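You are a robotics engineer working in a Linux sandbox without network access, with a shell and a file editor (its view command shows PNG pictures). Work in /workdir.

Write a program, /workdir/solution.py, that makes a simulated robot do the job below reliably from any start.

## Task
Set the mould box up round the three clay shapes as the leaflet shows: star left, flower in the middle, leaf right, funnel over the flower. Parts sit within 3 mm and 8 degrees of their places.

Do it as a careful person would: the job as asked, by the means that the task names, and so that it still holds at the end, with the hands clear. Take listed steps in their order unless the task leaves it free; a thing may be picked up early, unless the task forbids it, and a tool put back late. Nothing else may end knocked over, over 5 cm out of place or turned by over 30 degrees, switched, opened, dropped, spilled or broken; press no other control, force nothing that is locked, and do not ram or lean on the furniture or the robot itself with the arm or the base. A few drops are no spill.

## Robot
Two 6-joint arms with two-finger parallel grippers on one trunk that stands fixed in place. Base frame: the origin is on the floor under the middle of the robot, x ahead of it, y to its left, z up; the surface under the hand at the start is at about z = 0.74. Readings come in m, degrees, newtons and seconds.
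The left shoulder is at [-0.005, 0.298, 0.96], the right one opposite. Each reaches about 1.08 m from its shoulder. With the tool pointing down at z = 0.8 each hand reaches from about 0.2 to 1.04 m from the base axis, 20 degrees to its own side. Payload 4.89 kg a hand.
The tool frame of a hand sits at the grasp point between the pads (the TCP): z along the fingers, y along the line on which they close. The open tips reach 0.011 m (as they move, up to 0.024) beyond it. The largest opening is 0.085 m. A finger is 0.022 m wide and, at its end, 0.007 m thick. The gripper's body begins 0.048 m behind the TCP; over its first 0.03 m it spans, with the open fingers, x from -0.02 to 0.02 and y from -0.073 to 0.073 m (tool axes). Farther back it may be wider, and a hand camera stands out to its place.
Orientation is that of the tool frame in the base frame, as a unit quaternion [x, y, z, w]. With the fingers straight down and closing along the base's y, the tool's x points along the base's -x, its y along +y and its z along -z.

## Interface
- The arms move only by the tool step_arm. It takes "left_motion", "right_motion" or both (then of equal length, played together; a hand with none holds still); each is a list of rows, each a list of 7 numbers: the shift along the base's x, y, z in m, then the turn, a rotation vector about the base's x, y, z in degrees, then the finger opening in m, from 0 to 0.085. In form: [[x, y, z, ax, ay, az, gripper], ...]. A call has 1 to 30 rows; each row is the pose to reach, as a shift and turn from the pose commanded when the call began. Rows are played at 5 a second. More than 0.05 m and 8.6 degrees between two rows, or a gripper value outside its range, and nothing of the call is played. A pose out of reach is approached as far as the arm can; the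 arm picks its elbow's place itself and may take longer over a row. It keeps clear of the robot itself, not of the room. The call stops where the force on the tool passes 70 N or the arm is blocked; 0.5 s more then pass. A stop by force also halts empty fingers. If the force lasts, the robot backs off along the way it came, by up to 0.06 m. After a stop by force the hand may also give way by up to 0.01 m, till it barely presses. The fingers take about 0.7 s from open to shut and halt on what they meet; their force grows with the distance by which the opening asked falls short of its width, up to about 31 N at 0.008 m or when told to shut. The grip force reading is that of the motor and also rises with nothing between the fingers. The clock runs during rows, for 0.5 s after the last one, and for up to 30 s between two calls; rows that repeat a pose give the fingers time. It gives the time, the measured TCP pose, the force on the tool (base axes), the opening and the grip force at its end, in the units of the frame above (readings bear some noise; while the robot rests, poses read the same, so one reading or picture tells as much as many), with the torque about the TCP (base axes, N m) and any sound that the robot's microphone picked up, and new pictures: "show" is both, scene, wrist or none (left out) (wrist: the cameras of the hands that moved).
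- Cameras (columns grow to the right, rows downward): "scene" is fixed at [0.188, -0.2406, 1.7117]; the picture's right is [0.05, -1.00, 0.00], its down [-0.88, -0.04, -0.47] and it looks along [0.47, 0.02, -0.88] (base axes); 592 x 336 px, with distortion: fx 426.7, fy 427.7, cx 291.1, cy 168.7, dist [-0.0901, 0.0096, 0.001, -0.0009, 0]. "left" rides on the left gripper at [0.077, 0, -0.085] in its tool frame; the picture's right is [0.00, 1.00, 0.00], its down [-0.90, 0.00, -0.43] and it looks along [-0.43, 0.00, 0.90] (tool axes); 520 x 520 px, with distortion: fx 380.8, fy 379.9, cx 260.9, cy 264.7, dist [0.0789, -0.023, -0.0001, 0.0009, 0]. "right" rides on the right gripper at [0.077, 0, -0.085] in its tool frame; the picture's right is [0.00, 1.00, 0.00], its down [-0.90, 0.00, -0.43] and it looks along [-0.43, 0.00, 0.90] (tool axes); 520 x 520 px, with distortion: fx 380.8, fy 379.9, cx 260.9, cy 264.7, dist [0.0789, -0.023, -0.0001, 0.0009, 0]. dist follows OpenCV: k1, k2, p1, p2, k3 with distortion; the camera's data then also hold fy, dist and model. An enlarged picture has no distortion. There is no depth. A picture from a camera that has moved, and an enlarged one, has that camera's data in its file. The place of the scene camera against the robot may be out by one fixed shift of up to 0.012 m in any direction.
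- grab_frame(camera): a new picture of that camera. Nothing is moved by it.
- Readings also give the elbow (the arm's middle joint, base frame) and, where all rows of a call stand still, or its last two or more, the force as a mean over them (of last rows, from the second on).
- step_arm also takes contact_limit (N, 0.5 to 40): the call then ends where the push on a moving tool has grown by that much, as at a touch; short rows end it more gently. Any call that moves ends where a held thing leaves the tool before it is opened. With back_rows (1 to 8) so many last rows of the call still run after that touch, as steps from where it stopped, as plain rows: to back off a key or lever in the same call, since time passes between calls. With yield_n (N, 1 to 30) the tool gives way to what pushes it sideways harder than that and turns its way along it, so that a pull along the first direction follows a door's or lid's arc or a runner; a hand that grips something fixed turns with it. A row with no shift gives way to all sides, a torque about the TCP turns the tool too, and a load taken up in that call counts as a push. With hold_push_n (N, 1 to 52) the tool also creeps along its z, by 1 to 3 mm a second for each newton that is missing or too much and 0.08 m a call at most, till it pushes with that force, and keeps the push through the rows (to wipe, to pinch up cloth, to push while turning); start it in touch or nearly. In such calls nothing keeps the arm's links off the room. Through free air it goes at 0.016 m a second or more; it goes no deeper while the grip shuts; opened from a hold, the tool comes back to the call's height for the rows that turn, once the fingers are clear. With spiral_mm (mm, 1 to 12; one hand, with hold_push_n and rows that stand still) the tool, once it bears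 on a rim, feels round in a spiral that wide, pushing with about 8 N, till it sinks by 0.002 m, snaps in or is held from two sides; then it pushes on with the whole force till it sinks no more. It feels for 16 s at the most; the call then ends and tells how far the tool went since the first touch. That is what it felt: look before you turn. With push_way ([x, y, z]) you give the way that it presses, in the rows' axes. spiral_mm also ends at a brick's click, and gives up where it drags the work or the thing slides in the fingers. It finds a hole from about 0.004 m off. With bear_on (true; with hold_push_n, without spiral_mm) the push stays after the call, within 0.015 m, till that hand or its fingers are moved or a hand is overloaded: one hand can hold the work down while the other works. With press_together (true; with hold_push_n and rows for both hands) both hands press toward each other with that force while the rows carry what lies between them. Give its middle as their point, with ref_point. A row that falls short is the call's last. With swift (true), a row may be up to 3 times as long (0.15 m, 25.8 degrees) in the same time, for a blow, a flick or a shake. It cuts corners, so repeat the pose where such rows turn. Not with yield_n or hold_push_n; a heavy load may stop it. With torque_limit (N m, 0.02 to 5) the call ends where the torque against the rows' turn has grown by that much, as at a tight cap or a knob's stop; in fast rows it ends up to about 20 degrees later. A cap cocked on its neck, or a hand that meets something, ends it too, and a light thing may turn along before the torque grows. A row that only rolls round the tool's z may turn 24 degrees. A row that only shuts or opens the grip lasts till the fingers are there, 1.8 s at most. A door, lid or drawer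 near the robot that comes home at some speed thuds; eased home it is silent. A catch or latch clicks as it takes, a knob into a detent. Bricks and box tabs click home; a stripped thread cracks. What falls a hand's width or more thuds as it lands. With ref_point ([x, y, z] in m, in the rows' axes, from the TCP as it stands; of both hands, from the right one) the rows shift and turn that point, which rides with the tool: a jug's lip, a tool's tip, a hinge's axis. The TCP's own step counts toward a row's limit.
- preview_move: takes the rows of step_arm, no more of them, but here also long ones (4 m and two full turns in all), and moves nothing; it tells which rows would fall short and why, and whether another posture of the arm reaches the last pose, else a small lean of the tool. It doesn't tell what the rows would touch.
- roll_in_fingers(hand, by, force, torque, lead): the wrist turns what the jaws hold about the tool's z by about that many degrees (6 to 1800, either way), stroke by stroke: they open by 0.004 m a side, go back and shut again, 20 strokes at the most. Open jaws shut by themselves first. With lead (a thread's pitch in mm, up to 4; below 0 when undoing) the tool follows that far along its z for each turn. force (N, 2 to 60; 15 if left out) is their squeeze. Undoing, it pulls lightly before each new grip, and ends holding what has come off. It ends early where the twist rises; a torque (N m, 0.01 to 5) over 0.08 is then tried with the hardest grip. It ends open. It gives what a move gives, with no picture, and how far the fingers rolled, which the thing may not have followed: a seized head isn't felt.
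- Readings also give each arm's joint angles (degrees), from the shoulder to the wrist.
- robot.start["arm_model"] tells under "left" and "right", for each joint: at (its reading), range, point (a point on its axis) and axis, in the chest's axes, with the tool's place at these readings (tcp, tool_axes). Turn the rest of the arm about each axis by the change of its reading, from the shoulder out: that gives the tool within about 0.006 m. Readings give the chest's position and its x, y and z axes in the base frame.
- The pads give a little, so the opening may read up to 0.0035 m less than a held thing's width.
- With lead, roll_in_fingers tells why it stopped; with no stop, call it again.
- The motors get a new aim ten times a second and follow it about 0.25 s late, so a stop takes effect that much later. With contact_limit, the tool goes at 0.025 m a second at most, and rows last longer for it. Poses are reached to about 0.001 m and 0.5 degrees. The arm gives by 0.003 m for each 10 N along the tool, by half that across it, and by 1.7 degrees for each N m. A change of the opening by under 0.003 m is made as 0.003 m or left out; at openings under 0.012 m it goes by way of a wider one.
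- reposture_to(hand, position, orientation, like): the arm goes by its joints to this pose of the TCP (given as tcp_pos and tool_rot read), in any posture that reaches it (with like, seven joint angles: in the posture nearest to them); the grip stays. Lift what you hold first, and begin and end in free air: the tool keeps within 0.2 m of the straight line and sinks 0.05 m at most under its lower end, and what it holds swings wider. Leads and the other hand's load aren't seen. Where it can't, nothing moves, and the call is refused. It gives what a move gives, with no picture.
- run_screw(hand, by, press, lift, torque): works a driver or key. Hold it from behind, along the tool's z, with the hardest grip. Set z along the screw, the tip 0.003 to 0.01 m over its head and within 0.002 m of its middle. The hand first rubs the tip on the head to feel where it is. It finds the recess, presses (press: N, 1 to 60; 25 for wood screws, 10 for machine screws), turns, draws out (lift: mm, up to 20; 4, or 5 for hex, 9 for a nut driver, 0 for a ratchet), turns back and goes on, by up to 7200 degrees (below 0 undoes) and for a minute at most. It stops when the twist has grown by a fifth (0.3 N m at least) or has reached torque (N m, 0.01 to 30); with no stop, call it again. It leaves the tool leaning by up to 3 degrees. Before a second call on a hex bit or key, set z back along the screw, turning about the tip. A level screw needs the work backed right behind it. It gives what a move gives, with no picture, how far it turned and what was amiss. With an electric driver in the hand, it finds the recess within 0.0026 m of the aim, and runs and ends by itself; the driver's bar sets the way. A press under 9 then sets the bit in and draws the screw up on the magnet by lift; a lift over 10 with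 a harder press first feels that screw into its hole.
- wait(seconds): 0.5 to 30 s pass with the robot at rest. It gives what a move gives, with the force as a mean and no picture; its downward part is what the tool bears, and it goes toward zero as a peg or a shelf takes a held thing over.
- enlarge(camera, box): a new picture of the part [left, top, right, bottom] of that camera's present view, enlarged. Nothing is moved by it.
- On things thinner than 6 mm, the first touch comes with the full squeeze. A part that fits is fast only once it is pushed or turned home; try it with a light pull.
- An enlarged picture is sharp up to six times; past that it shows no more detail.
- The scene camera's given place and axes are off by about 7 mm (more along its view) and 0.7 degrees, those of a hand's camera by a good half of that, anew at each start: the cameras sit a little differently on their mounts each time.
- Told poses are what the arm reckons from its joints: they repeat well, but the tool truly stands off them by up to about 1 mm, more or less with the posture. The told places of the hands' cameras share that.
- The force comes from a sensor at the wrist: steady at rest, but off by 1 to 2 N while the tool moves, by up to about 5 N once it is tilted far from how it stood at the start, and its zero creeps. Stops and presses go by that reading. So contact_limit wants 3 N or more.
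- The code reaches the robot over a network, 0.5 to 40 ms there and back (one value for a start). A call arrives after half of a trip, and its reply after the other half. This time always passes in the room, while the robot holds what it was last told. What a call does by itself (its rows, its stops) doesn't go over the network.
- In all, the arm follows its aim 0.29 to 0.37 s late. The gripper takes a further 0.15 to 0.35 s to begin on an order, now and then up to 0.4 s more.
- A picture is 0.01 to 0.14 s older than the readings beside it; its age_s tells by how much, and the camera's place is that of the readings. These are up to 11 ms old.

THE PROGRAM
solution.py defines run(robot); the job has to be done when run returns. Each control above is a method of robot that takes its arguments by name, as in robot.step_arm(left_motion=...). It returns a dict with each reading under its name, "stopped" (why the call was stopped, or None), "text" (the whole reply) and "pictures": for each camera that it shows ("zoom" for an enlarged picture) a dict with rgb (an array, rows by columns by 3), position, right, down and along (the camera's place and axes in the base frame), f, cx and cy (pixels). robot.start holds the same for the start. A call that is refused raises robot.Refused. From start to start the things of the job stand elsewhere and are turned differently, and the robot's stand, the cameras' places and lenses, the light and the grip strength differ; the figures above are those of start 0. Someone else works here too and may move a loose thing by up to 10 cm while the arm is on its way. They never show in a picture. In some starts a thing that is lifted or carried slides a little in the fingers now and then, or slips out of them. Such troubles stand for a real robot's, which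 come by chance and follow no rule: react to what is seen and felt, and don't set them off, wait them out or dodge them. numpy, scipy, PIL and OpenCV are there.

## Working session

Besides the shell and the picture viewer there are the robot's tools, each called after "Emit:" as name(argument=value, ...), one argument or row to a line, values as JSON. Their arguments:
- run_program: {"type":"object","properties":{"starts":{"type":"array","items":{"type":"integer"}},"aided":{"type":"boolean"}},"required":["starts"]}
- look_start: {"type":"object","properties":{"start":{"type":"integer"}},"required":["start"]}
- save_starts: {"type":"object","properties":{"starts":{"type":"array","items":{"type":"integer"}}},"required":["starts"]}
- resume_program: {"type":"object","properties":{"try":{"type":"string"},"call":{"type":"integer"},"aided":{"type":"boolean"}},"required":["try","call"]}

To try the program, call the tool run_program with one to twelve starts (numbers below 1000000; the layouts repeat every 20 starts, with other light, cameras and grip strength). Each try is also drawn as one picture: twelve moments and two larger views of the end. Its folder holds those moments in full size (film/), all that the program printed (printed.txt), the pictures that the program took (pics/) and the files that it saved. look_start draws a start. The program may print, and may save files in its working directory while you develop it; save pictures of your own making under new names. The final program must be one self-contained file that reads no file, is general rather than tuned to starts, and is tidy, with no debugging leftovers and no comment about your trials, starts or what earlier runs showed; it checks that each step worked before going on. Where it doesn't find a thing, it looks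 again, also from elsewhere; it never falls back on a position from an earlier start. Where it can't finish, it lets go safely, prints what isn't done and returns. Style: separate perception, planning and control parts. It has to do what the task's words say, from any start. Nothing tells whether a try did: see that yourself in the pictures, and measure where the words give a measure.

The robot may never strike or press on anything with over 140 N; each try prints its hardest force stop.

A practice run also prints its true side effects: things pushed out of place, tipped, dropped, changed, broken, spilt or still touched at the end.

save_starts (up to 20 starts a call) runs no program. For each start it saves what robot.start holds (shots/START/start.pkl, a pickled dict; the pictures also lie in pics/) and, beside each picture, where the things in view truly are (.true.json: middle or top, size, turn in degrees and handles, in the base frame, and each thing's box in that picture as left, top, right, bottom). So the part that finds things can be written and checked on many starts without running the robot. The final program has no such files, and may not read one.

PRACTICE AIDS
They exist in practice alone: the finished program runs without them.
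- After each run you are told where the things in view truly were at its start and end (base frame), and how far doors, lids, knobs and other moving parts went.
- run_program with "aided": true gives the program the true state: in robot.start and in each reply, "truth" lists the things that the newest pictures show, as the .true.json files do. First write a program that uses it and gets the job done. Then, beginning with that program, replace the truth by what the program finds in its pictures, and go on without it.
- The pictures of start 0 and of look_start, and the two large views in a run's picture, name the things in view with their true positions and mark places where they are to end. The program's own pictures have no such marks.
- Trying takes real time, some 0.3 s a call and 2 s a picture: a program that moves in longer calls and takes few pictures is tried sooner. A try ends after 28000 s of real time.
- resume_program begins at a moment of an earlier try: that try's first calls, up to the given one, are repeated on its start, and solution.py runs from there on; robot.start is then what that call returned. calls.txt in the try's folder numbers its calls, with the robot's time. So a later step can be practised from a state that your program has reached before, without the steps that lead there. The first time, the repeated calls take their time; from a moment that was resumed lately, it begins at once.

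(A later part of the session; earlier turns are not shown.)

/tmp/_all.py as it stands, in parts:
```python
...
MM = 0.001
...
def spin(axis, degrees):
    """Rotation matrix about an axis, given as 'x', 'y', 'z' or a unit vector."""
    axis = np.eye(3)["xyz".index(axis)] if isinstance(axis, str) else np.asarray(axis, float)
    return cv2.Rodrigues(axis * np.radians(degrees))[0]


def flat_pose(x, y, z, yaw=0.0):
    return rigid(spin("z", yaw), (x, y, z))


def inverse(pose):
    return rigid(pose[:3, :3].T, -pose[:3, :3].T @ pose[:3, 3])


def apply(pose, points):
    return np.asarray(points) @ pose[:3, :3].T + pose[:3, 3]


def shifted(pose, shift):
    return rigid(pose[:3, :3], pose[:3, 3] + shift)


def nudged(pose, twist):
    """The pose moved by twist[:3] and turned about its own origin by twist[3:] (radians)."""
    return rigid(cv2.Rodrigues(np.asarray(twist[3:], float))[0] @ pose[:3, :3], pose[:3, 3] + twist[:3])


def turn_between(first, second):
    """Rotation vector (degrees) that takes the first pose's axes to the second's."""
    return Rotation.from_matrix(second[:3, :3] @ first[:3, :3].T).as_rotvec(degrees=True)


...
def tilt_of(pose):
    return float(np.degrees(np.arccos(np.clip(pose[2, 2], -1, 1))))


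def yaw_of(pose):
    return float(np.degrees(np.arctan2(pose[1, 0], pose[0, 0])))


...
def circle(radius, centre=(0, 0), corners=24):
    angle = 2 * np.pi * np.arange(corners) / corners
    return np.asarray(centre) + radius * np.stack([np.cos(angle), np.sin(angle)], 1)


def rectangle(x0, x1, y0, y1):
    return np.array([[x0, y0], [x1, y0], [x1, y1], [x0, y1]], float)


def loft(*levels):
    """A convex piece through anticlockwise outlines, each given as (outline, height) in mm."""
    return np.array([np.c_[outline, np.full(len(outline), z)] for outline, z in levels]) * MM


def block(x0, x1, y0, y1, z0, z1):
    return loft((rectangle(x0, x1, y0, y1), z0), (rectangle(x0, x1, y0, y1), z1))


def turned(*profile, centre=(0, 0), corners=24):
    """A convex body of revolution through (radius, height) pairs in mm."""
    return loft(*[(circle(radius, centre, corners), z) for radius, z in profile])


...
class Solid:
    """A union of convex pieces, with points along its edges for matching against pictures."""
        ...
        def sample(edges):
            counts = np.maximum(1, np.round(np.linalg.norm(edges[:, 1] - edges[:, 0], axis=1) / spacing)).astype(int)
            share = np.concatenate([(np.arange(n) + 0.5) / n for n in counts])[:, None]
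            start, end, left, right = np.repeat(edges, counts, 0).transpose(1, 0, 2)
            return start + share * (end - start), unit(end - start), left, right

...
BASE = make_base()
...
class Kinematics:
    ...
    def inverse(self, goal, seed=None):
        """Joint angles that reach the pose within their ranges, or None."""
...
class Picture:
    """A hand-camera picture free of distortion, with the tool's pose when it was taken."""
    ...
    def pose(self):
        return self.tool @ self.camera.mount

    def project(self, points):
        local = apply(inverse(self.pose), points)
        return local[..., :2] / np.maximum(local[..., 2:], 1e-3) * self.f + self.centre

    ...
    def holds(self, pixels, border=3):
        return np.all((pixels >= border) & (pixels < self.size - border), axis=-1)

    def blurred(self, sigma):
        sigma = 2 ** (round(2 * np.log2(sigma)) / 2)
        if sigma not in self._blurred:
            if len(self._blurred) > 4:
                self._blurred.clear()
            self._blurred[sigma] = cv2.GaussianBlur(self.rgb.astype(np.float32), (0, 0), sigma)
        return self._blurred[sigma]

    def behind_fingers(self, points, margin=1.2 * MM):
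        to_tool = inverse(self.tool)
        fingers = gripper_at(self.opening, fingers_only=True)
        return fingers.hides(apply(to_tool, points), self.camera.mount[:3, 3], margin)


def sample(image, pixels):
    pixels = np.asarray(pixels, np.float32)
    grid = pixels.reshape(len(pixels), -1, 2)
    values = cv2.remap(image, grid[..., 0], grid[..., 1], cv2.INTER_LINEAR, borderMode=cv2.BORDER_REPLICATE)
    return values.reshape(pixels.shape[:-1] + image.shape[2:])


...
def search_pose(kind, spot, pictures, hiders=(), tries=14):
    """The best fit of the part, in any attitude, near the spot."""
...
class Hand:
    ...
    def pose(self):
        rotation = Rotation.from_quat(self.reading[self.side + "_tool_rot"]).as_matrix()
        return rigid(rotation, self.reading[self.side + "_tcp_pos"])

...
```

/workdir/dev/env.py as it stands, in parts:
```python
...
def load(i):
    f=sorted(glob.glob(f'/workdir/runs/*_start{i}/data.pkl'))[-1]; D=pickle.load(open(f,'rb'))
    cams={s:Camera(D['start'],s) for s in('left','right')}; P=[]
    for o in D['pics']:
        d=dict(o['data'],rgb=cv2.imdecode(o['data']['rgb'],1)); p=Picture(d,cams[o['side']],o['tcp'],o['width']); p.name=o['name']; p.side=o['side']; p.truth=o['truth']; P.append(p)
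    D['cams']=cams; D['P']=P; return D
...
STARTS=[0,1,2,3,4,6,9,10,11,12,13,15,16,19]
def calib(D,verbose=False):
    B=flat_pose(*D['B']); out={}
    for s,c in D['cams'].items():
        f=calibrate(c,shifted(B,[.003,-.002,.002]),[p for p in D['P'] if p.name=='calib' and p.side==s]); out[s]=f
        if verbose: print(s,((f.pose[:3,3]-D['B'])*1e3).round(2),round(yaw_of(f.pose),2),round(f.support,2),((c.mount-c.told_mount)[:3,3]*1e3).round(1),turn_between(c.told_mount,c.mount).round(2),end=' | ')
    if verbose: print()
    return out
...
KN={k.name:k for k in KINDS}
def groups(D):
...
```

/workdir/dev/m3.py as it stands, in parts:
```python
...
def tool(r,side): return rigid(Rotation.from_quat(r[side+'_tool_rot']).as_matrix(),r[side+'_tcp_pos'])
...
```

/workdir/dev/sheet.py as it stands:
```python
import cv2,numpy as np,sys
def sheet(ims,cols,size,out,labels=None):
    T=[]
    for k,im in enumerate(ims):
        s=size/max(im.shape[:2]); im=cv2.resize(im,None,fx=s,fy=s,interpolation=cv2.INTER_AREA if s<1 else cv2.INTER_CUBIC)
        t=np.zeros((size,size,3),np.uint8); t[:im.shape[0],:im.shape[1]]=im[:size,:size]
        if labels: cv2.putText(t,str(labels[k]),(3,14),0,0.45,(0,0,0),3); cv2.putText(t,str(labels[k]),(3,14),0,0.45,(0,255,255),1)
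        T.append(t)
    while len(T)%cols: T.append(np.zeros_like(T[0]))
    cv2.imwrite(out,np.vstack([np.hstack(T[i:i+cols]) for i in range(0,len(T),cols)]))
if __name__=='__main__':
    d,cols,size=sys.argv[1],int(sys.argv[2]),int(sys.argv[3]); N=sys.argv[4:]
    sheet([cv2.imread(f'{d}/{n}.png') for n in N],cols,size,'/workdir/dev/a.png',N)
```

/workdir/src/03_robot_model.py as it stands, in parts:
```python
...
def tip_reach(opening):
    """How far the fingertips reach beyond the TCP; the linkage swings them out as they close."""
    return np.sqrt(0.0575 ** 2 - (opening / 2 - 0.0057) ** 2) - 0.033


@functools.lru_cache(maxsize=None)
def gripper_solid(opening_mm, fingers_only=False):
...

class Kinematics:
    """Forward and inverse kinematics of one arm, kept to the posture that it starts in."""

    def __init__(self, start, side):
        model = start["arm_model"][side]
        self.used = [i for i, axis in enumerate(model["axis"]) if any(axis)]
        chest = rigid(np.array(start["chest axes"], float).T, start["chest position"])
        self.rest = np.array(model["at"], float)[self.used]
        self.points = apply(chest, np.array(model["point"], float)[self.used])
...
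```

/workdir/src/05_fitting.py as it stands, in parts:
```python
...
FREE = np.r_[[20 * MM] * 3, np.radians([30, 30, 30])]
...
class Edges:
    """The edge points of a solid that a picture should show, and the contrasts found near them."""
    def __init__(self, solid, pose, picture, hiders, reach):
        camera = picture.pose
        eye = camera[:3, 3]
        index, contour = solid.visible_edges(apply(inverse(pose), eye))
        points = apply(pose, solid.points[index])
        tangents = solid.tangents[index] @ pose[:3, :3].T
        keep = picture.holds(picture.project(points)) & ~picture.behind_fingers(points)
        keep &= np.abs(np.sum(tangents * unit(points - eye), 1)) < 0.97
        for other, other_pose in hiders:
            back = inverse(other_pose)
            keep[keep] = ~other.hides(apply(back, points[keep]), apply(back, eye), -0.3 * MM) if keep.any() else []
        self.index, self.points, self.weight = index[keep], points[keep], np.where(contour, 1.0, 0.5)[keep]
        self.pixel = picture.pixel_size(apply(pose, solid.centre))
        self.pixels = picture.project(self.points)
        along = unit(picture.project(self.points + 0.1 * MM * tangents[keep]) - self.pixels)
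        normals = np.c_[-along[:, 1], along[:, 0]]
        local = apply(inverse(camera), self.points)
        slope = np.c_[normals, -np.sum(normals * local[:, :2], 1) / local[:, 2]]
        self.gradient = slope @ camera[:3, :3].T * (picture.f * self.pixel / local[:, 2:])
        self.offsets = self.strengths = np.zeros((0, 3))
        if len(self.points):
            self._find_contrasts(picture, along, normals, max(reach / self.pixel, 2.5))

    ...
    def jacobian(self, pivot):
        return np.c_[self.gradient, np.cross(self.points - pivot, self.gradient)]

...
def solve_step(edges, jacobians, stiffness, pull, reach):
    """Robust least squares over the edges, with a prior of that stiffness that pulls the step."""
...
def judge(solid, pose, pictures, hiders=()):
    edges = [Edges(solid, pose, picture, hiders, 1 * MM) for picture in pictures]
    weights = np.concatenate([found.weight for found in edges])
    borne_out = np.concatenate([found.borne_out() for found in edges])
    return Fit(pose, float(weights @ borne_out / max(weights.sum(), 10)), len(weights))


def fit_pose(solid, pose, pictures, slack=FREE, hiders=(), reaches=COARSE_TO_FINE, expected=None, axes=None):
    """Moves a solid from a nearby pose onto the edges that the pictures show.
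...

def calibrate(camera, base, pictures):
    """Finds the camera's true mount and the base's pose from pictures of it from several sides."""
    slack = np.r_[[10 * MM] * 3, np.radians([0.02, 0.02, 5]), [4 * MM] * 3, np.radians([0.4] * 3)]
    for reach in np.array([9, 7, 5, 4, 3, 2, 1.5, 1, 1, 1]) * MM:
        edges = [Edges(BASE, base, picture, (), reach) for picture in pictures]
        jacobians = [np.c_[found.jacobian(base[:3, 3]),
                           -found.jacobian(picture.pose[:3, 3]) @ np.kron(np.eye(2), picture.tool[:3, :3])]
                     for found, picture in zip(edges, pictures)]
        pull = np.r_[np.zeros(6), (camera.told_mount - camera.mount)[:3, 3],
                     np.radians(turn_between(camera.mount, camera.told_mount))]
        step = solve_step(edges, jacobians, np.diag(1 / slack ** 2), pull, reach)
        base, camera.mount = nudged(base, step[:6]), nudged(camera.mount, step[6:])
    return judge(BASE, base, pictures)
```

View /workdir/dev/a.png

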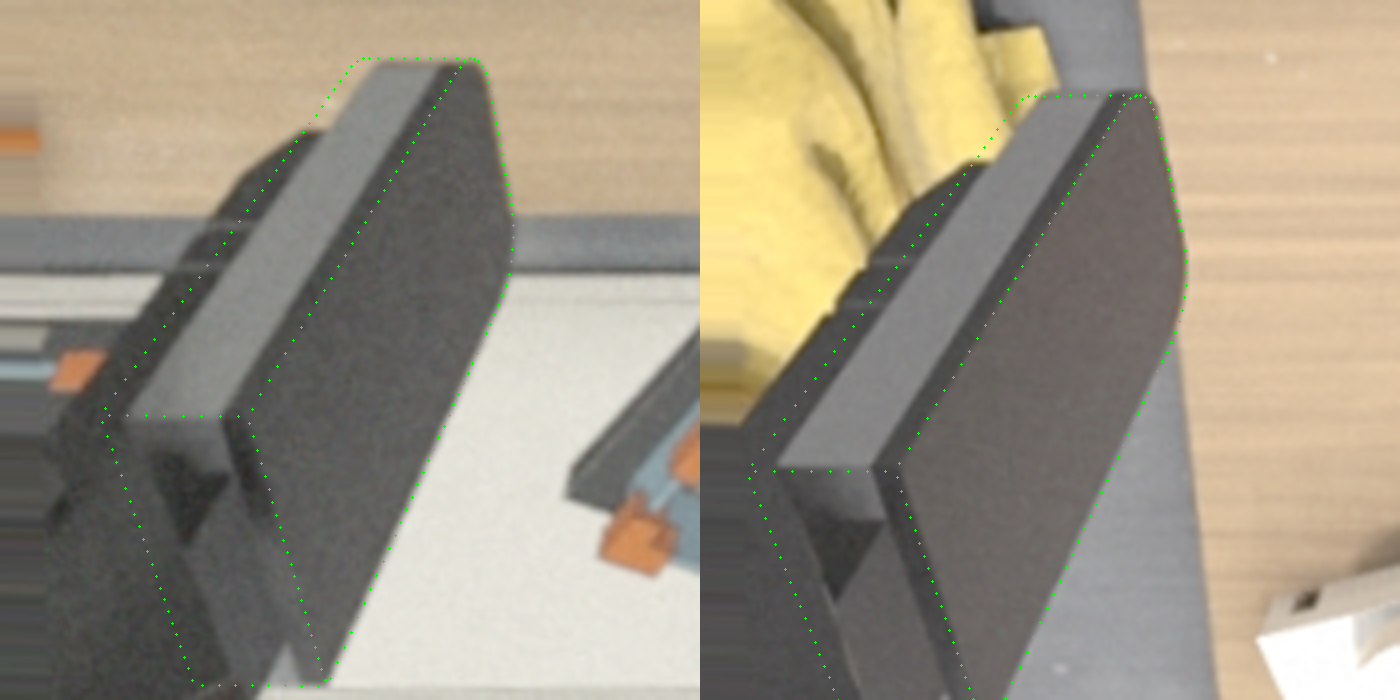

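```bash
cd /workdir; python3 - <<'E'
import re
s=open('src/03_robot_model.py').read()
old=s[s.index('@functools.lru_cache'):s.index('class Kinematics')]
new='''def pad_pieces(opening_mm, thickness):
    """The two pads, whose tips have rounded corners."""
    half, tip = opening_mm / 2, tip_reach(opening_mm * MM) / MM
    outline = [(11, tip - 37.5)] + [(6 + 5 * np.cos(a), tip - 5 + 5 * np.sin(a)) for a in np.radians([0, 30, 60, 90])]
    return [loft(*[(rectangle(-x, x, *sorted((side * half, side * (half + thickness)))), z) for x, z in outline])
            for side in (1, -1)]


@functools.lru_cache(maxsize=None)
def gripper_solid(opening_mm, fingers_only=False):
    """The gripper with its camera, in the tool frame."""
    half, tip = opening_mm / 2, tip_reach(opening_mm * MM) / MM
    pieces = pad_pieces(opening_mm, 7)
    for side in (1, -1):
        def finger(x, y0, y1, z0, z1):
            return block(-x, x, *sorted((side * y0, side * y1)), z0, z1)
        pieces += [finger(7.5, half + 6.5, half + 13.5, tip - 40, tip - 5.5),
                   finger(14, half + 1, half + 32, tip - 56, tip - 36),
                   finger(19.5, 8, max(half + 33, 62), -95, tip - 50)]
    if not fingers_only:
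        pieces += [block(-20, 20, -40, 40, -100, -48), turned((41, -160), (41, -90), corners=12),
                   block(55, 103, -17, 17, -122, -82), block(-58, -30, -17, 17, -118, -74)]
    return Solid(pieces, spacing=3 * MM)


def gripper_at(opening, fingers_only=False):
    return gripper_solid(int(round(opening / MM)), fingers_only)


OPEN_PADS = Solid(pad_pieces(85.2, 6.6), spacing=1 * MM)


'''
s=s.replace(old,new); open('src/03_robot_model.py','w').write(s)
s=open('src/05_fitting.py').read()
s=s.replace('''        keep = picture.holds(picture.project(points)) & ~picture.behind_fingers(points)
''','''        keep = picture.holds(picture.project(points))
        if solid is not OPEN_PADS:
            keep &= ~picture.behind_fingers(points)
''')
s=s[:s.index('def calibrate')]+'''def calibrate(camera, base, pictures, whole_view):
    """Finds the camera's true mount and the base's pose, from pictures of the base from several
    sides and one that shows the open fingers."""
    slack = np.r_[[10 * MM] * 3, np.radians([0.02, 0.02, 5]), [5 * MM] * 3, np.radians([0.4] * 3)]
    for reach in np.array([9, 7, 5, 4, 3, 2, 1.5, 1, 1, 1]) * MM:
        edges = [Edges(BASE, base, picture, (), reach) for picture in pictures]
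        edges.append(Edges(OPEN_PADS, whole_view.tool, whole_view, (), reach))
        edges[-1].weight *= PADW
        jacobians = [np.c_[found.jacobian(base[:3, 3]) * (picture is not whole_view),
                           -found.jacobian(picture.pose[:3, 3]) @ np.kron(np.eye(2), picture.tool[:3, :3])]
                     for found, picture in zip(edges, pictures + [whole_view])]
        pull = np.r_[np.zeros(6), (camera.told_mount - camera.mount)[:3, 3],
                     np.radians(turn_between(camera.mount, camera.told_mount))]
        step = solve_step(edges, jacobians, np.diag(1 / slack ** 2), pull, reach)
        base, camera.mount = nudged(base, step[:6]), nudged(camera.mount, step[6:])
    return judge(BASE, base, pictures)
'''
open('src/05_fitting.py','w').write(s)
E
cd dev; cat > c3.py <<'E'
import env
from env import *
M=pickle.load(open('mounts.pkl','rb')); DD=[load(i) for i in STARTS]
for D in DD: D['P']=[p for p in D['P'] if p.name in('calib','tile')]; D['pics']=None
for w in (.3,1,4):
  env.PADW=w; E=[]
  for i,D in zip(STARTS,DD):
    B=flat_pose(*D['B']); B[2,3]=.774
    for s,c in D['cams'].items():
        c.mount=c.told_mount.copy()
        P=[p for p in D['P'] if p.name=='calib' and p.side==s]; W=[p for p in D['P'] if p.name=='tile' and p.side==s][-1]
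        f=calibrate(c,shifted(B,[.003,-.002,.003]),P,W)
        E.append(np.r_[(f.pose[:3,3]-B[:3,3])*1e3,yaw_of(f.pose),f.support,judge(OPEN_PADS,W.tool,[W]).support,(c.mount-M[i,s])[:3,3]*1e3])
        for p in D['P']: p._blurred.clear()
  E=np.array(E); print(w,E.mean(0),E.std(0)); print(E[:,2].round(1)); print(E[:,5].round(2))
E
python3 c3.py
```

```text
0.3 [ 0.233  0.094  0.033  0.017  0.925  0.818 -0.071 -0.009 -0.042] [0.473 0.508 0.516 0.197 0.028 0.051 0.357 0.424 0.347]
[-0.8 -0.5  0.4  0.7  0.2  0.1 -0.5 -0.1  0.  -0.3 -0.1 -0.2  0.3  0.1 -0.5 -1.4 -0.   1.2  0.7  0.3 -0.1  0.1  0.5 -0.1  0.  -0.2  0.3  0.8]
[0.8  0.79 0.8  0.74 0.81 0.83 0.83 0.83 0.81 0.85 0.8  0.83 0.86 0.8  0.84 0.8  0.82 0.67 0.87 0.81 0.88 0.84 0.93 0.79 0.86 0.76 0.74 0.91]
1 [ 0.236  0.101 -0.065  0.029  0.919  0.847 -0.116 -0.019  0.067] [0.466 0.507 0.459 0.108 0.03  0.032 0.438 0.593 0.338]
[-0.9 -0.3  0.2  0.3  0.1  0.  -0.6 -0.2 -0.2 -0.3 -0.2 -0.3  0.2  0.  -0.5 -1.4 -0.1  0.7  0.6  0.3 -0.1  0.   0.4 -0.3 -0.  -0.1  0.   0.7]
[0.84 0.86 0.87 0.82 0.87 0.83 0.83 0.82 0.87 0.86 0.83 0.83 0.87 0.81 0.85 0.81 0.84 0.86 0.87 0.81 0.87 0.86 0.93 0.8  0.86 0.78 0.84 0.91]
4 [ 0.238  0.105 -0.121  0.036  0.915  0.848 -0.15  -0.028  0.126] [0.463 0.508 0.442 0.083 0.031 0.033 0.459 0.674 0.35 ]
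[-1.  -0.2  0.1  0.1 -0.  -0.  -0.6 -0.2 -0.2 -0.4 -0.3 -0.3  0.1 -0.1 -0.5 -1.4 -0.2  0.6  0.6  0.3 -0.1  0.   0.4 -0.4 -0.  -0.1 -0.1  0.7]
[0.84 0.86 0.88 0.83 0.88 0.84 0.83 0.82 0.87 0.86 0.83 0.82 0.87 0.81 0.85 0.81 0.84 0.85 0.87 0.81 0.87 0.86 0.93 0.8  0.86 0.78 0.85 0.9 ]
```

```bash
cd /workdir; sed -i 's/edges\[-1\].weight \*= PADW/edges[-1].weight *= 3/' src/05_fitting.py; cd dev; python3 - <<'E'
s=open('env.py').read()
s=s.replace("p.side==s]); out[s]=f","p.side==s],[p for p in D['P'] if p.name=='tile' and p.side==s][-1]); out[s]=f")
open('env.py','w').write(s)
E
cat > d0.py <<'E'
from env import *
out=[]
for i in STARTS:
    D=load(i); F=calib(D)
    for n,t,P in groups(D):
        k=KN[n]; f=search_pose(k,np.array(t['centre']),P)
        for p in P: p._blurred.clear(); p.truth=None
        out.append((i,n,t,f.pose,[(p.rgb,p.pose,p.f,p.centre,p.tool,p.opening) for p in P],F['right'].pose[:3,3]-D['B']))
    P=[p for p in D['P'] if p.name=='close wall']
    for t in P[0].truth:
        if 'wall' in t['name']:
            out.append((i,t['name'].split()[0]+' wall',t,flat_pose(*t['centre'][:2],.755,90),[(p.rgb,p.pose,p.f,p.centre,p.tool,p.opening) for p in P],F['left'].pose[:3,3]-D['B']))
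pickle.dump(out,open('parts.pkl','wb'))
E
python3 d0.py; cat > d1.py <<'E'
from env import *
class Cam: pass
def mk(t):
    p=Picture.__new__(Picture); p.rgb,pose,p.f,p.centre,p.tool,p.opening=t; p.camera=Cam(); p.camera.mount=inverse(p.tool)@pose; p.size=np.array([520,520]); p._blurred={}; return p
ALL=[(i,n,t,pose,[mk(q) for q in P],off) for i,n,t,pose,P,off in pickle.load(open('parts.pkl','rb'))]
def peg(a=6,b=3,h=10,c=1,ch=1.5): return loft((rectangle(-a+c, a-c, -b+c, b-c), -h), (rectangle(-a, a, -b, b), -h+ch), (rectangle(-a, a, -b, b), 0))
def star(R,r,h,br,bt,bh,ph):
    ray=np.array([[0,0],[r*.866,-r/2],[R,0],[r*.866,r/2]])
    return [loft((o,0),(o,h)) for o in [ray@spin('z',60*k)[:2,:2].T for k in range(6)]]+[turned((br,h-.5),(bt,bh)),peg(h=ph)]
def flower(d,r,h,br,bt,bh,ph):
    return [turned((r,0),(r,h),centre=d*spin('z',60*k+30)[:2,0],corners=18) for k in range(6)]+[turned((10,0),(10,h),corners=6),turned((br,h-.5),(bt,bh)),peg(h=ph)]
def leaf(L,W,h,rl,rw,tl,tw,bh,ph):
    R=(L*L+W*W)/(2*W); along=np.linspace(-L,L,15)[:-1]; arc=np.c_[along,R-W-np.sqrt(R*R-along**2)]; o=np.vstack([arc,-arc]); rib=circle(1,corners=12)
    return [loft((o,0),(o,h)),loft((rib*[rl,rw],h-.5),(rib*[tl,tw],bh)),peg(h=ph)]
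def stud(r,h1,rt,h,pr,ph,pt,pc): return [turned((r,0),(r,h1),(rt,h)),turned((pt,-ph),(pr,-ph+pc),(pr,0),corners=16)]
def clip(out,inn,so,si,end,d,h):
    return [block(-out,end,-out,inn,d,h),block(-out,inn,-out,end,d,h),block(-out,end,-out,-so,0,h),block(-out,-so,-out,end,0,h),block(si,end,si,inn,0,h),block(si,inn,si,end,0,h)]
def bridge(L,W,d,h,n0,n1,r0,z1,R,z2):
    return [block(-L,L,-W,W,d,h),block(-n0,n0,-W,W,0,h),block(n1,L,-W,W,0,h),block(-L,-n1,-W,W,0,h),turned((r0,h),(R,z1),(R,z2),corners=36)]
X0=dict(star=[17.3,10.45,11,6,5.6,13,10],flower=[10.7,5.8,11,5.5,5.3,13,10],leaf=[21,12.5,11,13,2.2,9,1,13,10],stud=[6.4,10.5,4.7,14,2.5,10,1.5,1.5],clip=[8.7,8.7,3.7,3.7,24.3,12,18],bridge=[51,12,8,14,37,44,9.4,32,23,42])
if __name__=='__main__':
  for name in sys.argv[1:]:
    make=globals()[name]; I=[list(a) for a in ALL if a[1]==name][:12]; x=np.array(X0[name],float)
    def cost(x,keep=False):
        S=Solid(make(*x),1.2*MM); t=0
        for a in I:
            f=fit_pose(S,a[3],a[4],reaches=np.array([1.0])*MM) if keep else None
            if keep: a[3]=f.pose
            E=[Edges(S,a[3],p,(),.9*MM) for p in a[4]]
            st=solve_step(E,[e.jacobian(a[3][:3,3]) for e in E],np.diag(1/FREE**2),np.zeros(6),MM)
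            sc=np.concatenate([np.max(e.strengths*np.exp(-((e.offsets-(e.jacobian(a[3][:3,3])@st)[:,None])/(.3*MM))**2),1,initial=0) for e in E]); t+=sc.mean()
        return -t/len(I)
    best=cost(x,True); print(name,best)
    for step in(.8,.4,.2):
        for k in range(len(x)):
            for sg in(1,-1):
                moved=False
                while True:
                    y=x.copy(); y[k]+=sg*step; c=cost(y) if y[k]>.2 else 0
                    if c<best-3e-4: x=y; best=cost(x,True); moved=True
                    else: break
                if moved: break
        print(dict(zip(make.__code__.co_varnames,x.round(2).tolist())),round(best,3),flush=True)
    S=Solid(make(*x),1.2*MM)
    print('low',[f"{a[2]['tilt']}:{(apply(a[3],S.corners)[:,2].min()-a[5][2]-a[2]['foot_top_z'][0])*1e3:.1f}/{(apply(a[3],S.corners)[:,2].max()-a[5][2]-a[2]['foot_top_z'][1])*1e3:.1f}" for a in I if a[2]['tilt'] in(0,180)])
    pickle.dump((x,[a[3] for a in I]),open(f'dim_{name}.pkl','wb'))
E
(python3 d1.py star leaf clip > o1.txt &  python3 d1.py flower stud bridge > o2.txt; wait); cat o1.txt o2.txt
```

```text
star -0.5816377867954035
{'R': 17.3, 'r': 10.45, 'h': 11.0, 'br': 6.0, 'bt': 5.6, 'bh': 13.8, 'ph': 10.8} -0.592
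{'R': 16.9, 'r': 10.45, 'h': 11.4, 'br': 6.0, 'bt': 5.2, 'bh': 14.2, 'ph': 10.8} -0.66
{'R': 16.9, 'r': 10.45, 'h': 11.4, 'br': 6.0, 'bt': 5.0, 'bh': 14.0, 'ph': 11.0} -0.665
low ['0:0.1/2.3', '0:0.4/2.5', '0:0.1/2.2', '0:0.7/2.8', '180:-2.2/-0.2', '0:-0.5/1.7', '0:0.1/2.2', '0:0.5/2.5']
leaf -0.5541552787393327
{'L': 21.0, 'W': 12.5, 'h': 12.6, 'rl': 13.0, 'rw': 4.6, 'tl': 7.4, 'tw': 1.0, 'bh': 12.2, 'ph': 10.0} -0.705
{'L': 21.0, 'W': 12.5, 'h': 12.6, 'rl': 13.0, 'rw': 4.6, 'tl': 7.4, 'tw': 1.0, 'bh': 12.2, 'ph': 10.4} -0.705
{'L': 21.0, 'W': 12.3, 'h': 12.6, 'rl': 13.0, 'rw': 4.6, 'tl': 7.4, 'tw': 1.0, 'bh': 12.2, 'ph': 10.2} -0.72
low ['0:0.2/0.1', '180:0.0/-0.2', '180:0.6/0.5', '180:0.3/0.1', '0:0.5/0.4', '180:0.5/0.3']
clip -0.7396445716774164
{'out': 8.7, 'inn': 8.7, 'so': 3.7, 'si': 3.7, 'end': 24.3, 'd': 12.8, 'h': 18.0} -0.74
{'out': 8.7, 'inn': 9.1, 'so': 3.3, 'si': 4.1, 'end': 23.9, 'd': 12.0, 'h': 17.6} -0.83
{'out': 8.7, 'inn': 9.1, 'so': 3.3, 'si': 3.7, 'end': 24.1, 'd': 12.0, 'h': 17.6} -0.86
low ['0:0.2/0.3', '0:0.5/0.2', '0:0.3/0.2', '0:0.1/0.1', '0:0.4/0.3', '0:0.1/-0.0', '0:0.6/0.4', '0:0.6/0.4', '0:-0.2/0.1', '0:-0.1/-0.1', '0:0.4/0.3', '0:0.3/0.5']
flower -0.5735496643883045
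{'d': 10.7, 'r': 5.8, 'h': 11.0, 'br': 6.3, 'bt': 5.3, 'bh': 13.8, 'ph': 10.8} -0.596
{'d': 10.7, 'r': 5.8, 'h': 11.0, 'br': 5.9, 'bt': 4.9, 'bh': 13.8, 'ph': 10.8} -0.6
{'d': 10.7, 'r': 5.8, 'h': 11.0, 'br': 6.1, 'bt': 5.1, 'bh': 13.8, 'ph': 10.8} -0.606
low ['0:0.4/2.1', '180:-1.4/0.2', '0:0.5/2.2', '0:0.9/2.6', '0:0.5/2.2', '0:0.7/2.4', '180:-0.8/0.9', '0:-0.2/1.7', '0:0.2/1.8', '0:0.5/2.2']
stud -0.7496789909341994
{'r': 6.4, 'h1': 9.7, 'rt': 4.7, 'h': 14.0, 'pr': 2.5, 'ph': 10.0, 'pt': 0.7, 'pc': 1.5} -0.765
{'r': 6.4, 'h1': 10.1, 'rt': 4.7, 'h': 14.0, 'pr': 2.5, 'ph': 10.0, 'pt': 1.1, 'pc': 1.9} -0.771
{'r': 6.4, 'h1': 10.1, 'rt': 4.5, 'h': 14.4, 'pr': 2.7, 'ph': 10.2, 'pt': 1.1, 'pc': 2.1} -0.804
low ['0:-0.2/0.4', '0:-0.5/0.2', '0:-0.1/0.6', '0:-0.2/0.4', '0:-0.0/0.6', '0:-0.1/0.6', '0:-0.1/0.6', '0:0.2/0.8', '0:-0.7/-0.0', '0:-0.5/0.1', '0:-0.3/0.4', '0:-0.5/0.2']
bridge -0.7871600009390122
{'L': 51.0, 'W': 12.0, 'd': 8.0, 'h': 14.0, 'n0': 37.0, 'n1': 44.0, 'r0': 9.4, 'z1': 32.0, 'R': 23.0, 'z2': 42.0} -0.787
{'L': 51.0, 'W': 12.0, 'd': 8.4, 'h': 13.6, 'n0': 37.0, 'n1': 44.0, 'r0': 9.4, 'z1': 32.0, 'R': 23.0, 'z2': 42.0} -0.794
{'L': 51.0, 'W': 12.0, 'd': 8.0, 'h': 13.8, 'n0': 37.0, 'n1': 44.2, 'r0': 9.4, 'z1': 32.0, 'R': 23.0, 'z2': 42.0} -0.802
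low ['0:0.5/0.6', '0:0.2/0.2', '0:0.3/0.5', '0:0.3/0.5', '0:0.0/0.2', '0:0.1/0.2', '0:0.1/0.2', '0:0.3/0.7', '0:-0.5/-0.4', '0:-0.2/0.1', '0:0.3/0.4', '0:0.1/0.2']
```

```bash
cd /workdir/dev; cat > d2.py <<'E'
from d1 import *
ims=[];lab=[]
for i,n,ks in((13,'flower',(0,1)),(11,'leaf',(0,1)),(11,'star',(1,)),(10,'star',(2,)),(10,'flower',(1,)),(3,'flower',(2,)),(10,'leaf',(2,))):
    a=[a for a in ALL if a[0]==i and a[1]==n][0]
    for k in ks:
        p=a[4][min(k,len(a[4])-1)]; ims.append(bgr(p)[90:430,90:430]); lab.append(f'{i} {n} {k}')
sheet(ims,3,480,'a.png',lab)
E
python3 d2.py
```

```text
(no output)
```

View /workdir/dev/a.png

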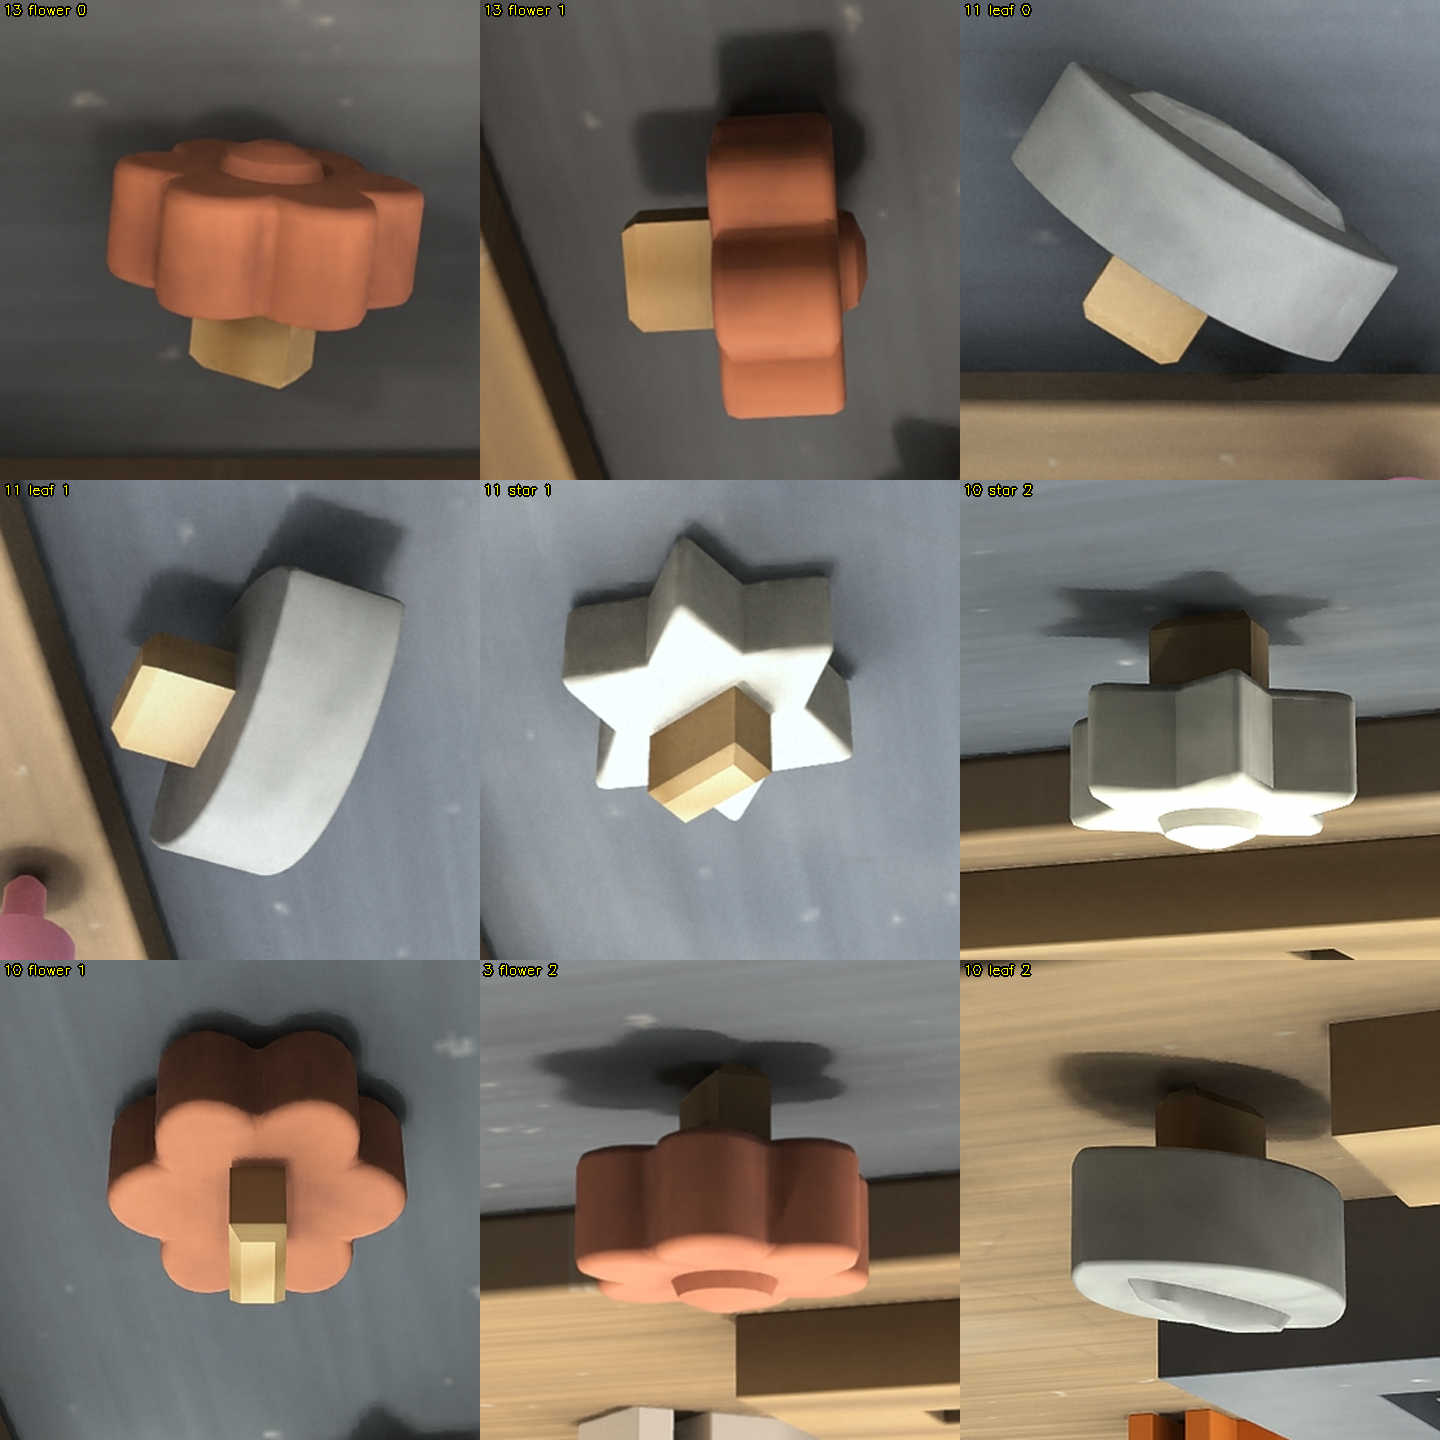

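```bash
cd /workdir/dev; python3 - <<'E'
s=open('d1.py').read()
a=s.index('def star'); b=s.index('def leaf')
s=s[:a]+'''def pg(c,ch): return peg(c=c,ch=ch)
def star(R,r,z0,h,br,bt,bh,c,ch):
    ray=np.array([[0,0],[r*.866,-r/2],[R,0],[r*.866,r/2]])
    return [loft((o,z0-1),(o,h)) for o in [ray@spin('z',60*k)[:2,:2].T for k in range(6)]]+[turned((br,h-.5),(bt,bh),(bt/2,bh+.8)),pg(c,ch)]
def flower(d,r,z0,h,br,bt,bh,c,ch):
    return [turned((r,z0-1),(r,h),centre=d*spin('z',60*k+30)[:2,0],corners=18) for k in range(6)]+[turned((10,z0-1),(10,h),corners=6),turned((br,h-.5),(bt,bh),(bt/2,bh+.8)),pg(c,ch)]
'''+s[b:]
s=s.replace("star=[17.3,10.45,11,6,5.6,13,10],flower=[10.7,5.8,11,5.5,5.3,13,10],leaf=[21,12.5,11,13,2.2,9,1,13,10]","star=[16.9,10.45,1.3,12.7,6,5.2,14.8,1.3,1.5],flower=[10.7,5.8,1.3,12.7,6,5.2,14.8,1.3,1.5],leaf=[21,12.3,12.7,13,4.6,11,3,14.8,10]")
s=s.replace("best=cost(x,True); print(name,best)","[a.__setitem__(3,fit_pose(Solid(make(*x),1.2*MM),a[3],a[4],reaches=np.array([2.5,1.5,1])*MM).pose) for a in I]; best=cost(x,True); print(name,best)").replace("in(.8,.4,.2)","in(.4,.2)")
open('d1.py','w').write(s)
E
(python3 d1.py star leaf > o1.txt &  python3 d1.py flower > o2.txt; wait); cat o1.txt o2.txt
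cat > d3.py <<'E'
from d1 import *
ims=[]
for i,n,ks in((0,'long wall',(0,1)),(3,'short wall',(1,))):
    a=[a for a in ALL if a[0]==i and a[1]==n][0]
    for k in ks: ims.append(bgr(a[4][k]))
sheet(ims,3,520,'a.png')
for a in ALL:
    if 'wall' in a[1] and a[0]<5:
        f=fit_pose(KN[a[1]].solid,a[3],a[4]); print(a[1],((f.pose[:3,3]-a[3][:3,3]-a[5])*1e3).round(1),round(tilt_of(f.pose),1),round(yaw_of(f.pose),1),round(f.support,2),end=' | ')
E
python3 d3.py
```

```text
star -0.5921086669337995
{'R': 16.9, 'r': 10.45, 'z0': 2.1, 'h': 12.3, 'br': 6.0, 'bt': 5.2, 'bh': 15.2, 'c': 1.3, 'ch': 1.9} -0.659
{'R': 16.9, 'r': 10.45, 'z0': 2.1, 'h': 12.3, 'br': 6.0, 'bt': 5.0, 'bh': 15.0, 'c': 1.1, 'ch': 1.7} -0.666
low ['0:0.2/3.1', '0:0.5/3.4', '0:0.2/3.0', '0:0.7/3.6', '180:-3.1/-0.2', '0:-0.4/2.5', '0:0.3/3.2', '0:0.5/3.3']
leaf -0.6715478596066583
{'L': 21.0, 'W': 12.3, 'h': 12.7, 'rl': 12.2, 'rw': 4.6, 'tl': 10.6, 'tw': 2.2, 'bh': 14.8, 'ph': 10.4} -0.685
{'L': 21.0, 'W': 12.3, 'h': 12.5, 'rl': 12.2, 'rw': 4.6, 'tl': 10.6, 'tw': 2.2, 'bh': 14.8, 'ph': 10.2} -0.693
low ['0:0.3/2.3', '180:-2.2/-0.2', '180:-1.6/0.4', '180:-1.9/0.1', '0:0.6/2.6', '180:-1.7/0.3']
flower -0.5494171871191555
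{'d': 10.7, 'r': 5.8, 'z0': 2.1, 'h': 11.9, 'br': 6.0, 'bt': 5.2, 'bh': 14.8, 'c': 1.3, 'ch': 1.5} -0.603
{'d': 10.7, 'r': 5.8, 'z0': 1.5, 'h': 11.9, 'br': 6.0, 'bt': 5.0, 'bh': 14.6, 'c': 1.1, 'ch': 1.3} -0.615
low ['0:0.5/2.9', '180:-2.5/-0.1', '0:0.5/2.9', '0:0.8/3.3', '0:0.5/3.0', '0:0.5/3.0', '180:-1.7/0.7', '0:0.1/2.7', '0:0.3/2.7', '0:0.5/2.9']
long wall [ -1.3  -6.2 -14. ] 2.4 89.9 0.77 | long wall [-0.1  0.3 -0.3] 0.8 90.4 0.66 | short wall [ 3.1 -0.6  1.8] 4.8 89.6 0.61 | short wall [ 0.1 -0.4  0.1] 0.5 90.0 0.76 | long wall [-0.2 -0.2 -0.6] 1.5 90.0 0.83 | long wall [-0.3  0.2 -1.4] 0.8 90.3 0.81 | short wall [-0.4  0.8 -0.8] 1.0 90.7 0.74 | short wall [ 0.4 -0.9 -1.1] 1.3 90.0 0.82 | long wall [-0.3 -2.  -5.5] 0.3 90.2 0.83 | long wall [-0.   0.4 -1.2] 0.8 90.5 0.82 | short wall [ 0.4  0.4 -1. ] 0.4 90.7 0.69 | short wall [ 0.6 -0.1 -0.2] 0.8 90.1 0.8 | long wall [-0.1  0.2 -0.3] 1.6 89.8 0.9 | long wall [-0.2  0.1 -0.9] 0.7 90.2 0.81 | short wall [ 3.7 -0.6  1.1] 5.1 89.7 0.62 | short wall [0.5 0.1 0.1] 0.7 90.0 0.83 | long wall [-0.4  0.2 -1.1] 0.6 89.9 0.83 | long wall [-0.4  0.3 -0.7] 0.9 90.3 0.82 | short wall [-0.4  0.5 -0.2] 0.7 90.6 0.72 | short wall [ 0.5 -0.9 -0.6] 1.3 89.9 0.8 | 
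```

View /workdir/dev/a.png

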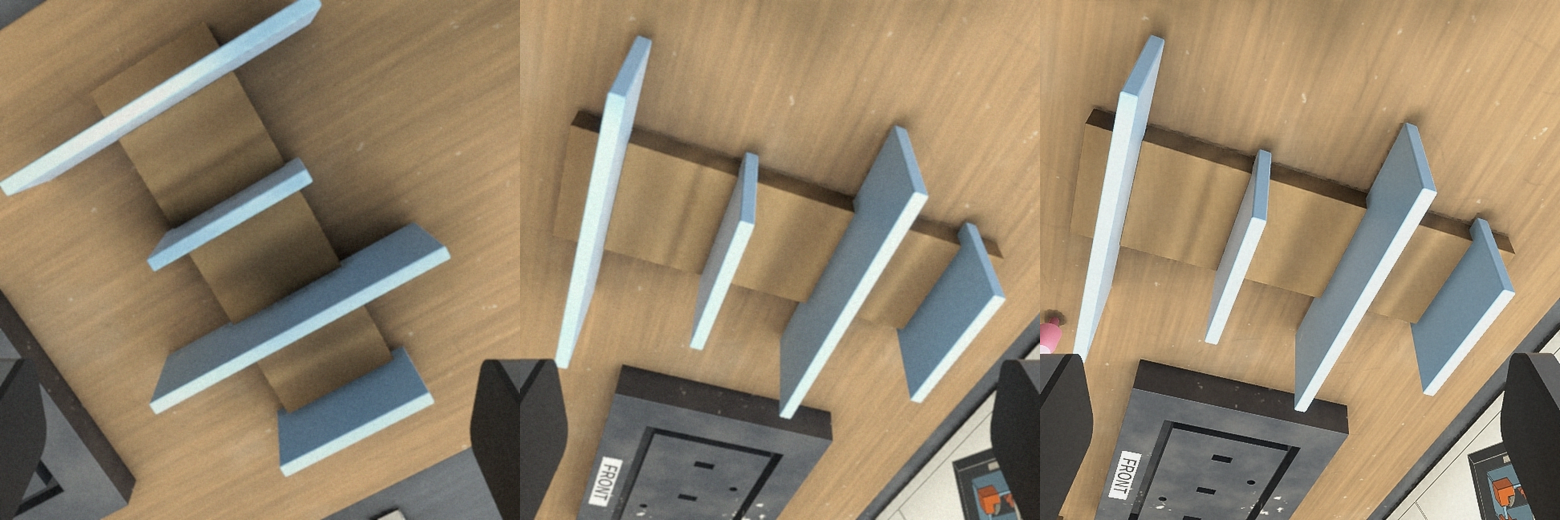

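```bash
cd /workdir/dev; cat > k1.py <<'E'
from env import *
def plan(p,z,org,size):
    X,Y=np.meshgrid(org[0]+np.arange(size[0])*MM,org[1]+np.arange(size[1])*MM,indexing='ij')
    px=p.project(np.stack([X,Y,np.full_like(X,z)],-1)); return sample(p.rgb,px),p.holds(px)
rows={}
for i in STARTS:
    D=load(i); calib(D); B=D['B']
    for p in D['P']:
        if p.name!='tile': continue
        hsv=cv2.cvtColor(p.blurred(.7)/255,cv2.COLOR_RGB2HSV)
        def add(n,pt):
            u=p.project(np.array(pt))
            if p.holds(u,8) and not p.behind_fingers(np.array([pt]),4*MM)[0]: rows.setdefault(n,[]).append(p.blurred(1)[int(u[1]),int(u[0])])
        for t in p.truth:
            n=t['name'].split()[-1]
            if n in('star','flower','leaf','stud','clip','wall','bridge') and t['tilt']<10:
                c=np.array(t['centre'],float); c[2]=t['foot_top_z'][1]-.001
                if n=='bridge': c[0]+=.012
                if n=='clip' and 0: continue
                add(n,c)
        for d in([-.14,.13],[.0,.33],[.12,.12],[-.14,-.33],[-.075,-.09]): add('wood',[B[0]+d[0],B[1]+d[1],.752])
        for d in([-.26,.13],[-.26,0],[-.26,-.33],[-.18,.18]): add('table',[B[0]+d[0],B[1]+d[1],.74])
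        for d in([-.055,.06],[.055,-.06],[.02,.02]): add('base',[B[0]+d[0],B[1]+d[1],.774])
        add('holder',[B[0]-.1,B[1]-.17,.764]); add('holder',[B[0]-.115,B[1],.764]); add('shirt',[B[0],B[1]-.45,.79])
import matplotlib; matplotlib.use('Agg'); import matplotlib.pyplot as plt
f,a=plt.subplots(1,2,figsize=(16,7))
for k,(n,v) in enumerate(rows.items()):
    v=np.array(v)+8; L=np.log(v); u=L[:,0]-L[:,2]; w=L[:,1]-(L[:,0]+L[:,2])/2
    a[0].scatter(u,w,s=14,label=n,color=plt.cm.tab20(k*2%20+k//10)); a[1].scatter(u,v.max(1),s=14,color=plt.cm.tab20(k*2%20+k//10))
a[0].legend(); a[0].grid(); a[1].grid(); plt.tight_layout(); plt.savefig('a.png')
E
python3 k1.py
```

```text
Traceback (most recent call last):
  File "/workdir/dev/k1.py", line 25, in <module>
    import matplotlib; matplotlib.use('Agg'); import matplotlib.pyplot as plt
    ^^^^^^^^^^^^^^^^^
ModuleNotFoundError: No module named 'matplotlib'
```

View /workdir/dev/a.png

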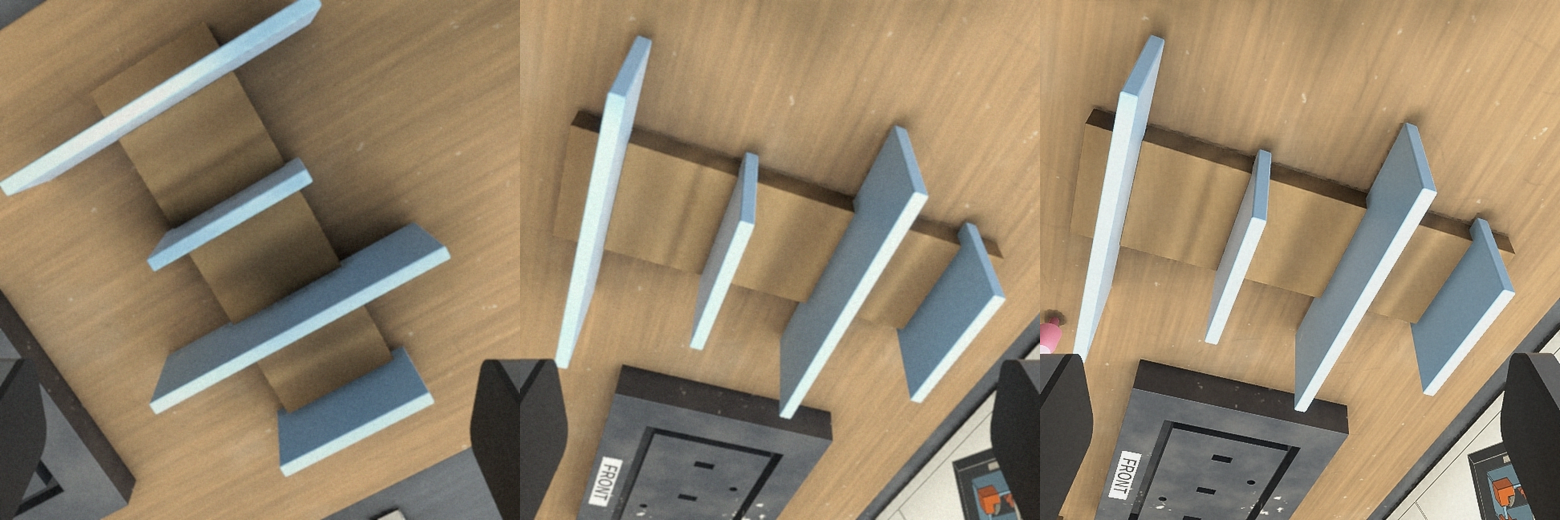

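```bash
cd /workdir/dev; python3 - <<'E'
s=open('k1.py').read(); s=s[:s.index('import matplotlib')]+'''
im=np.full((700,1500,3),255,np.uint8)
col=dict(star=(0,200,200),flower=(0,0,160),leaf=(0,160,0),stud=(255,0,255),clip=(0,120,255),wall=(255,120,0),bridge=(200,200,0),wood=(60,110,150),table=(130,130,130),base=(0,0,0),holder=(140,190,220),shirt=(120,255,120))
X=lambda u:int((u+.6)*400); Y=lambda w:int(350-w*900)
for u in np.arange(-.4,1.3,.2): cv2.line(im,(X(u),0),(X(u),700),(225,225,225)); cv2.putText(im,f'{u:.1f}',(X(u),695),0,.4,0); cv2.line(im,(X(u)+750,0),(X(u)+750,700),(225,225,225))
for w in np.arange(-.3,.4,.1): cv2.line(im,(0,Y(w)),(750,Y(w)),(225,225,225)); cv2.putText(im,f'{w:.1f}',(0,Y(w)),0,.4,0)
for b in range(50,256,50): cv2.line(im,(750,int(720-b*2.6)),(1500,int(720-b*2.6)),(225,225,225)); cv2.putText(im,str(b),(750,int(720-b*2.6)),0,.4,0)
for k,(n,v) in enumerate(rows.items()):
    v=np.array(v); L=np.log(v+8); u=L[:,0]-L[:,2]; w=L[:,1]-(L[:,0]+L[:,2])/2
    for a,b,c in zip(u,w,v.max(1)): cv2.circle(im,(X(a),Y(b)),3,col[n],-1); cv2.circle(im,(X(a)+750,int(720-c*2.6)),3,col[n],-1)
    cv2.putText(im,n,(40,20+16*k),0,.5,col[n],2)
cv2.imwrite('a.png',im)
'''
open('k1.py','w').write(s)
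E
python3 k1.py
```

```text
(no output)
```

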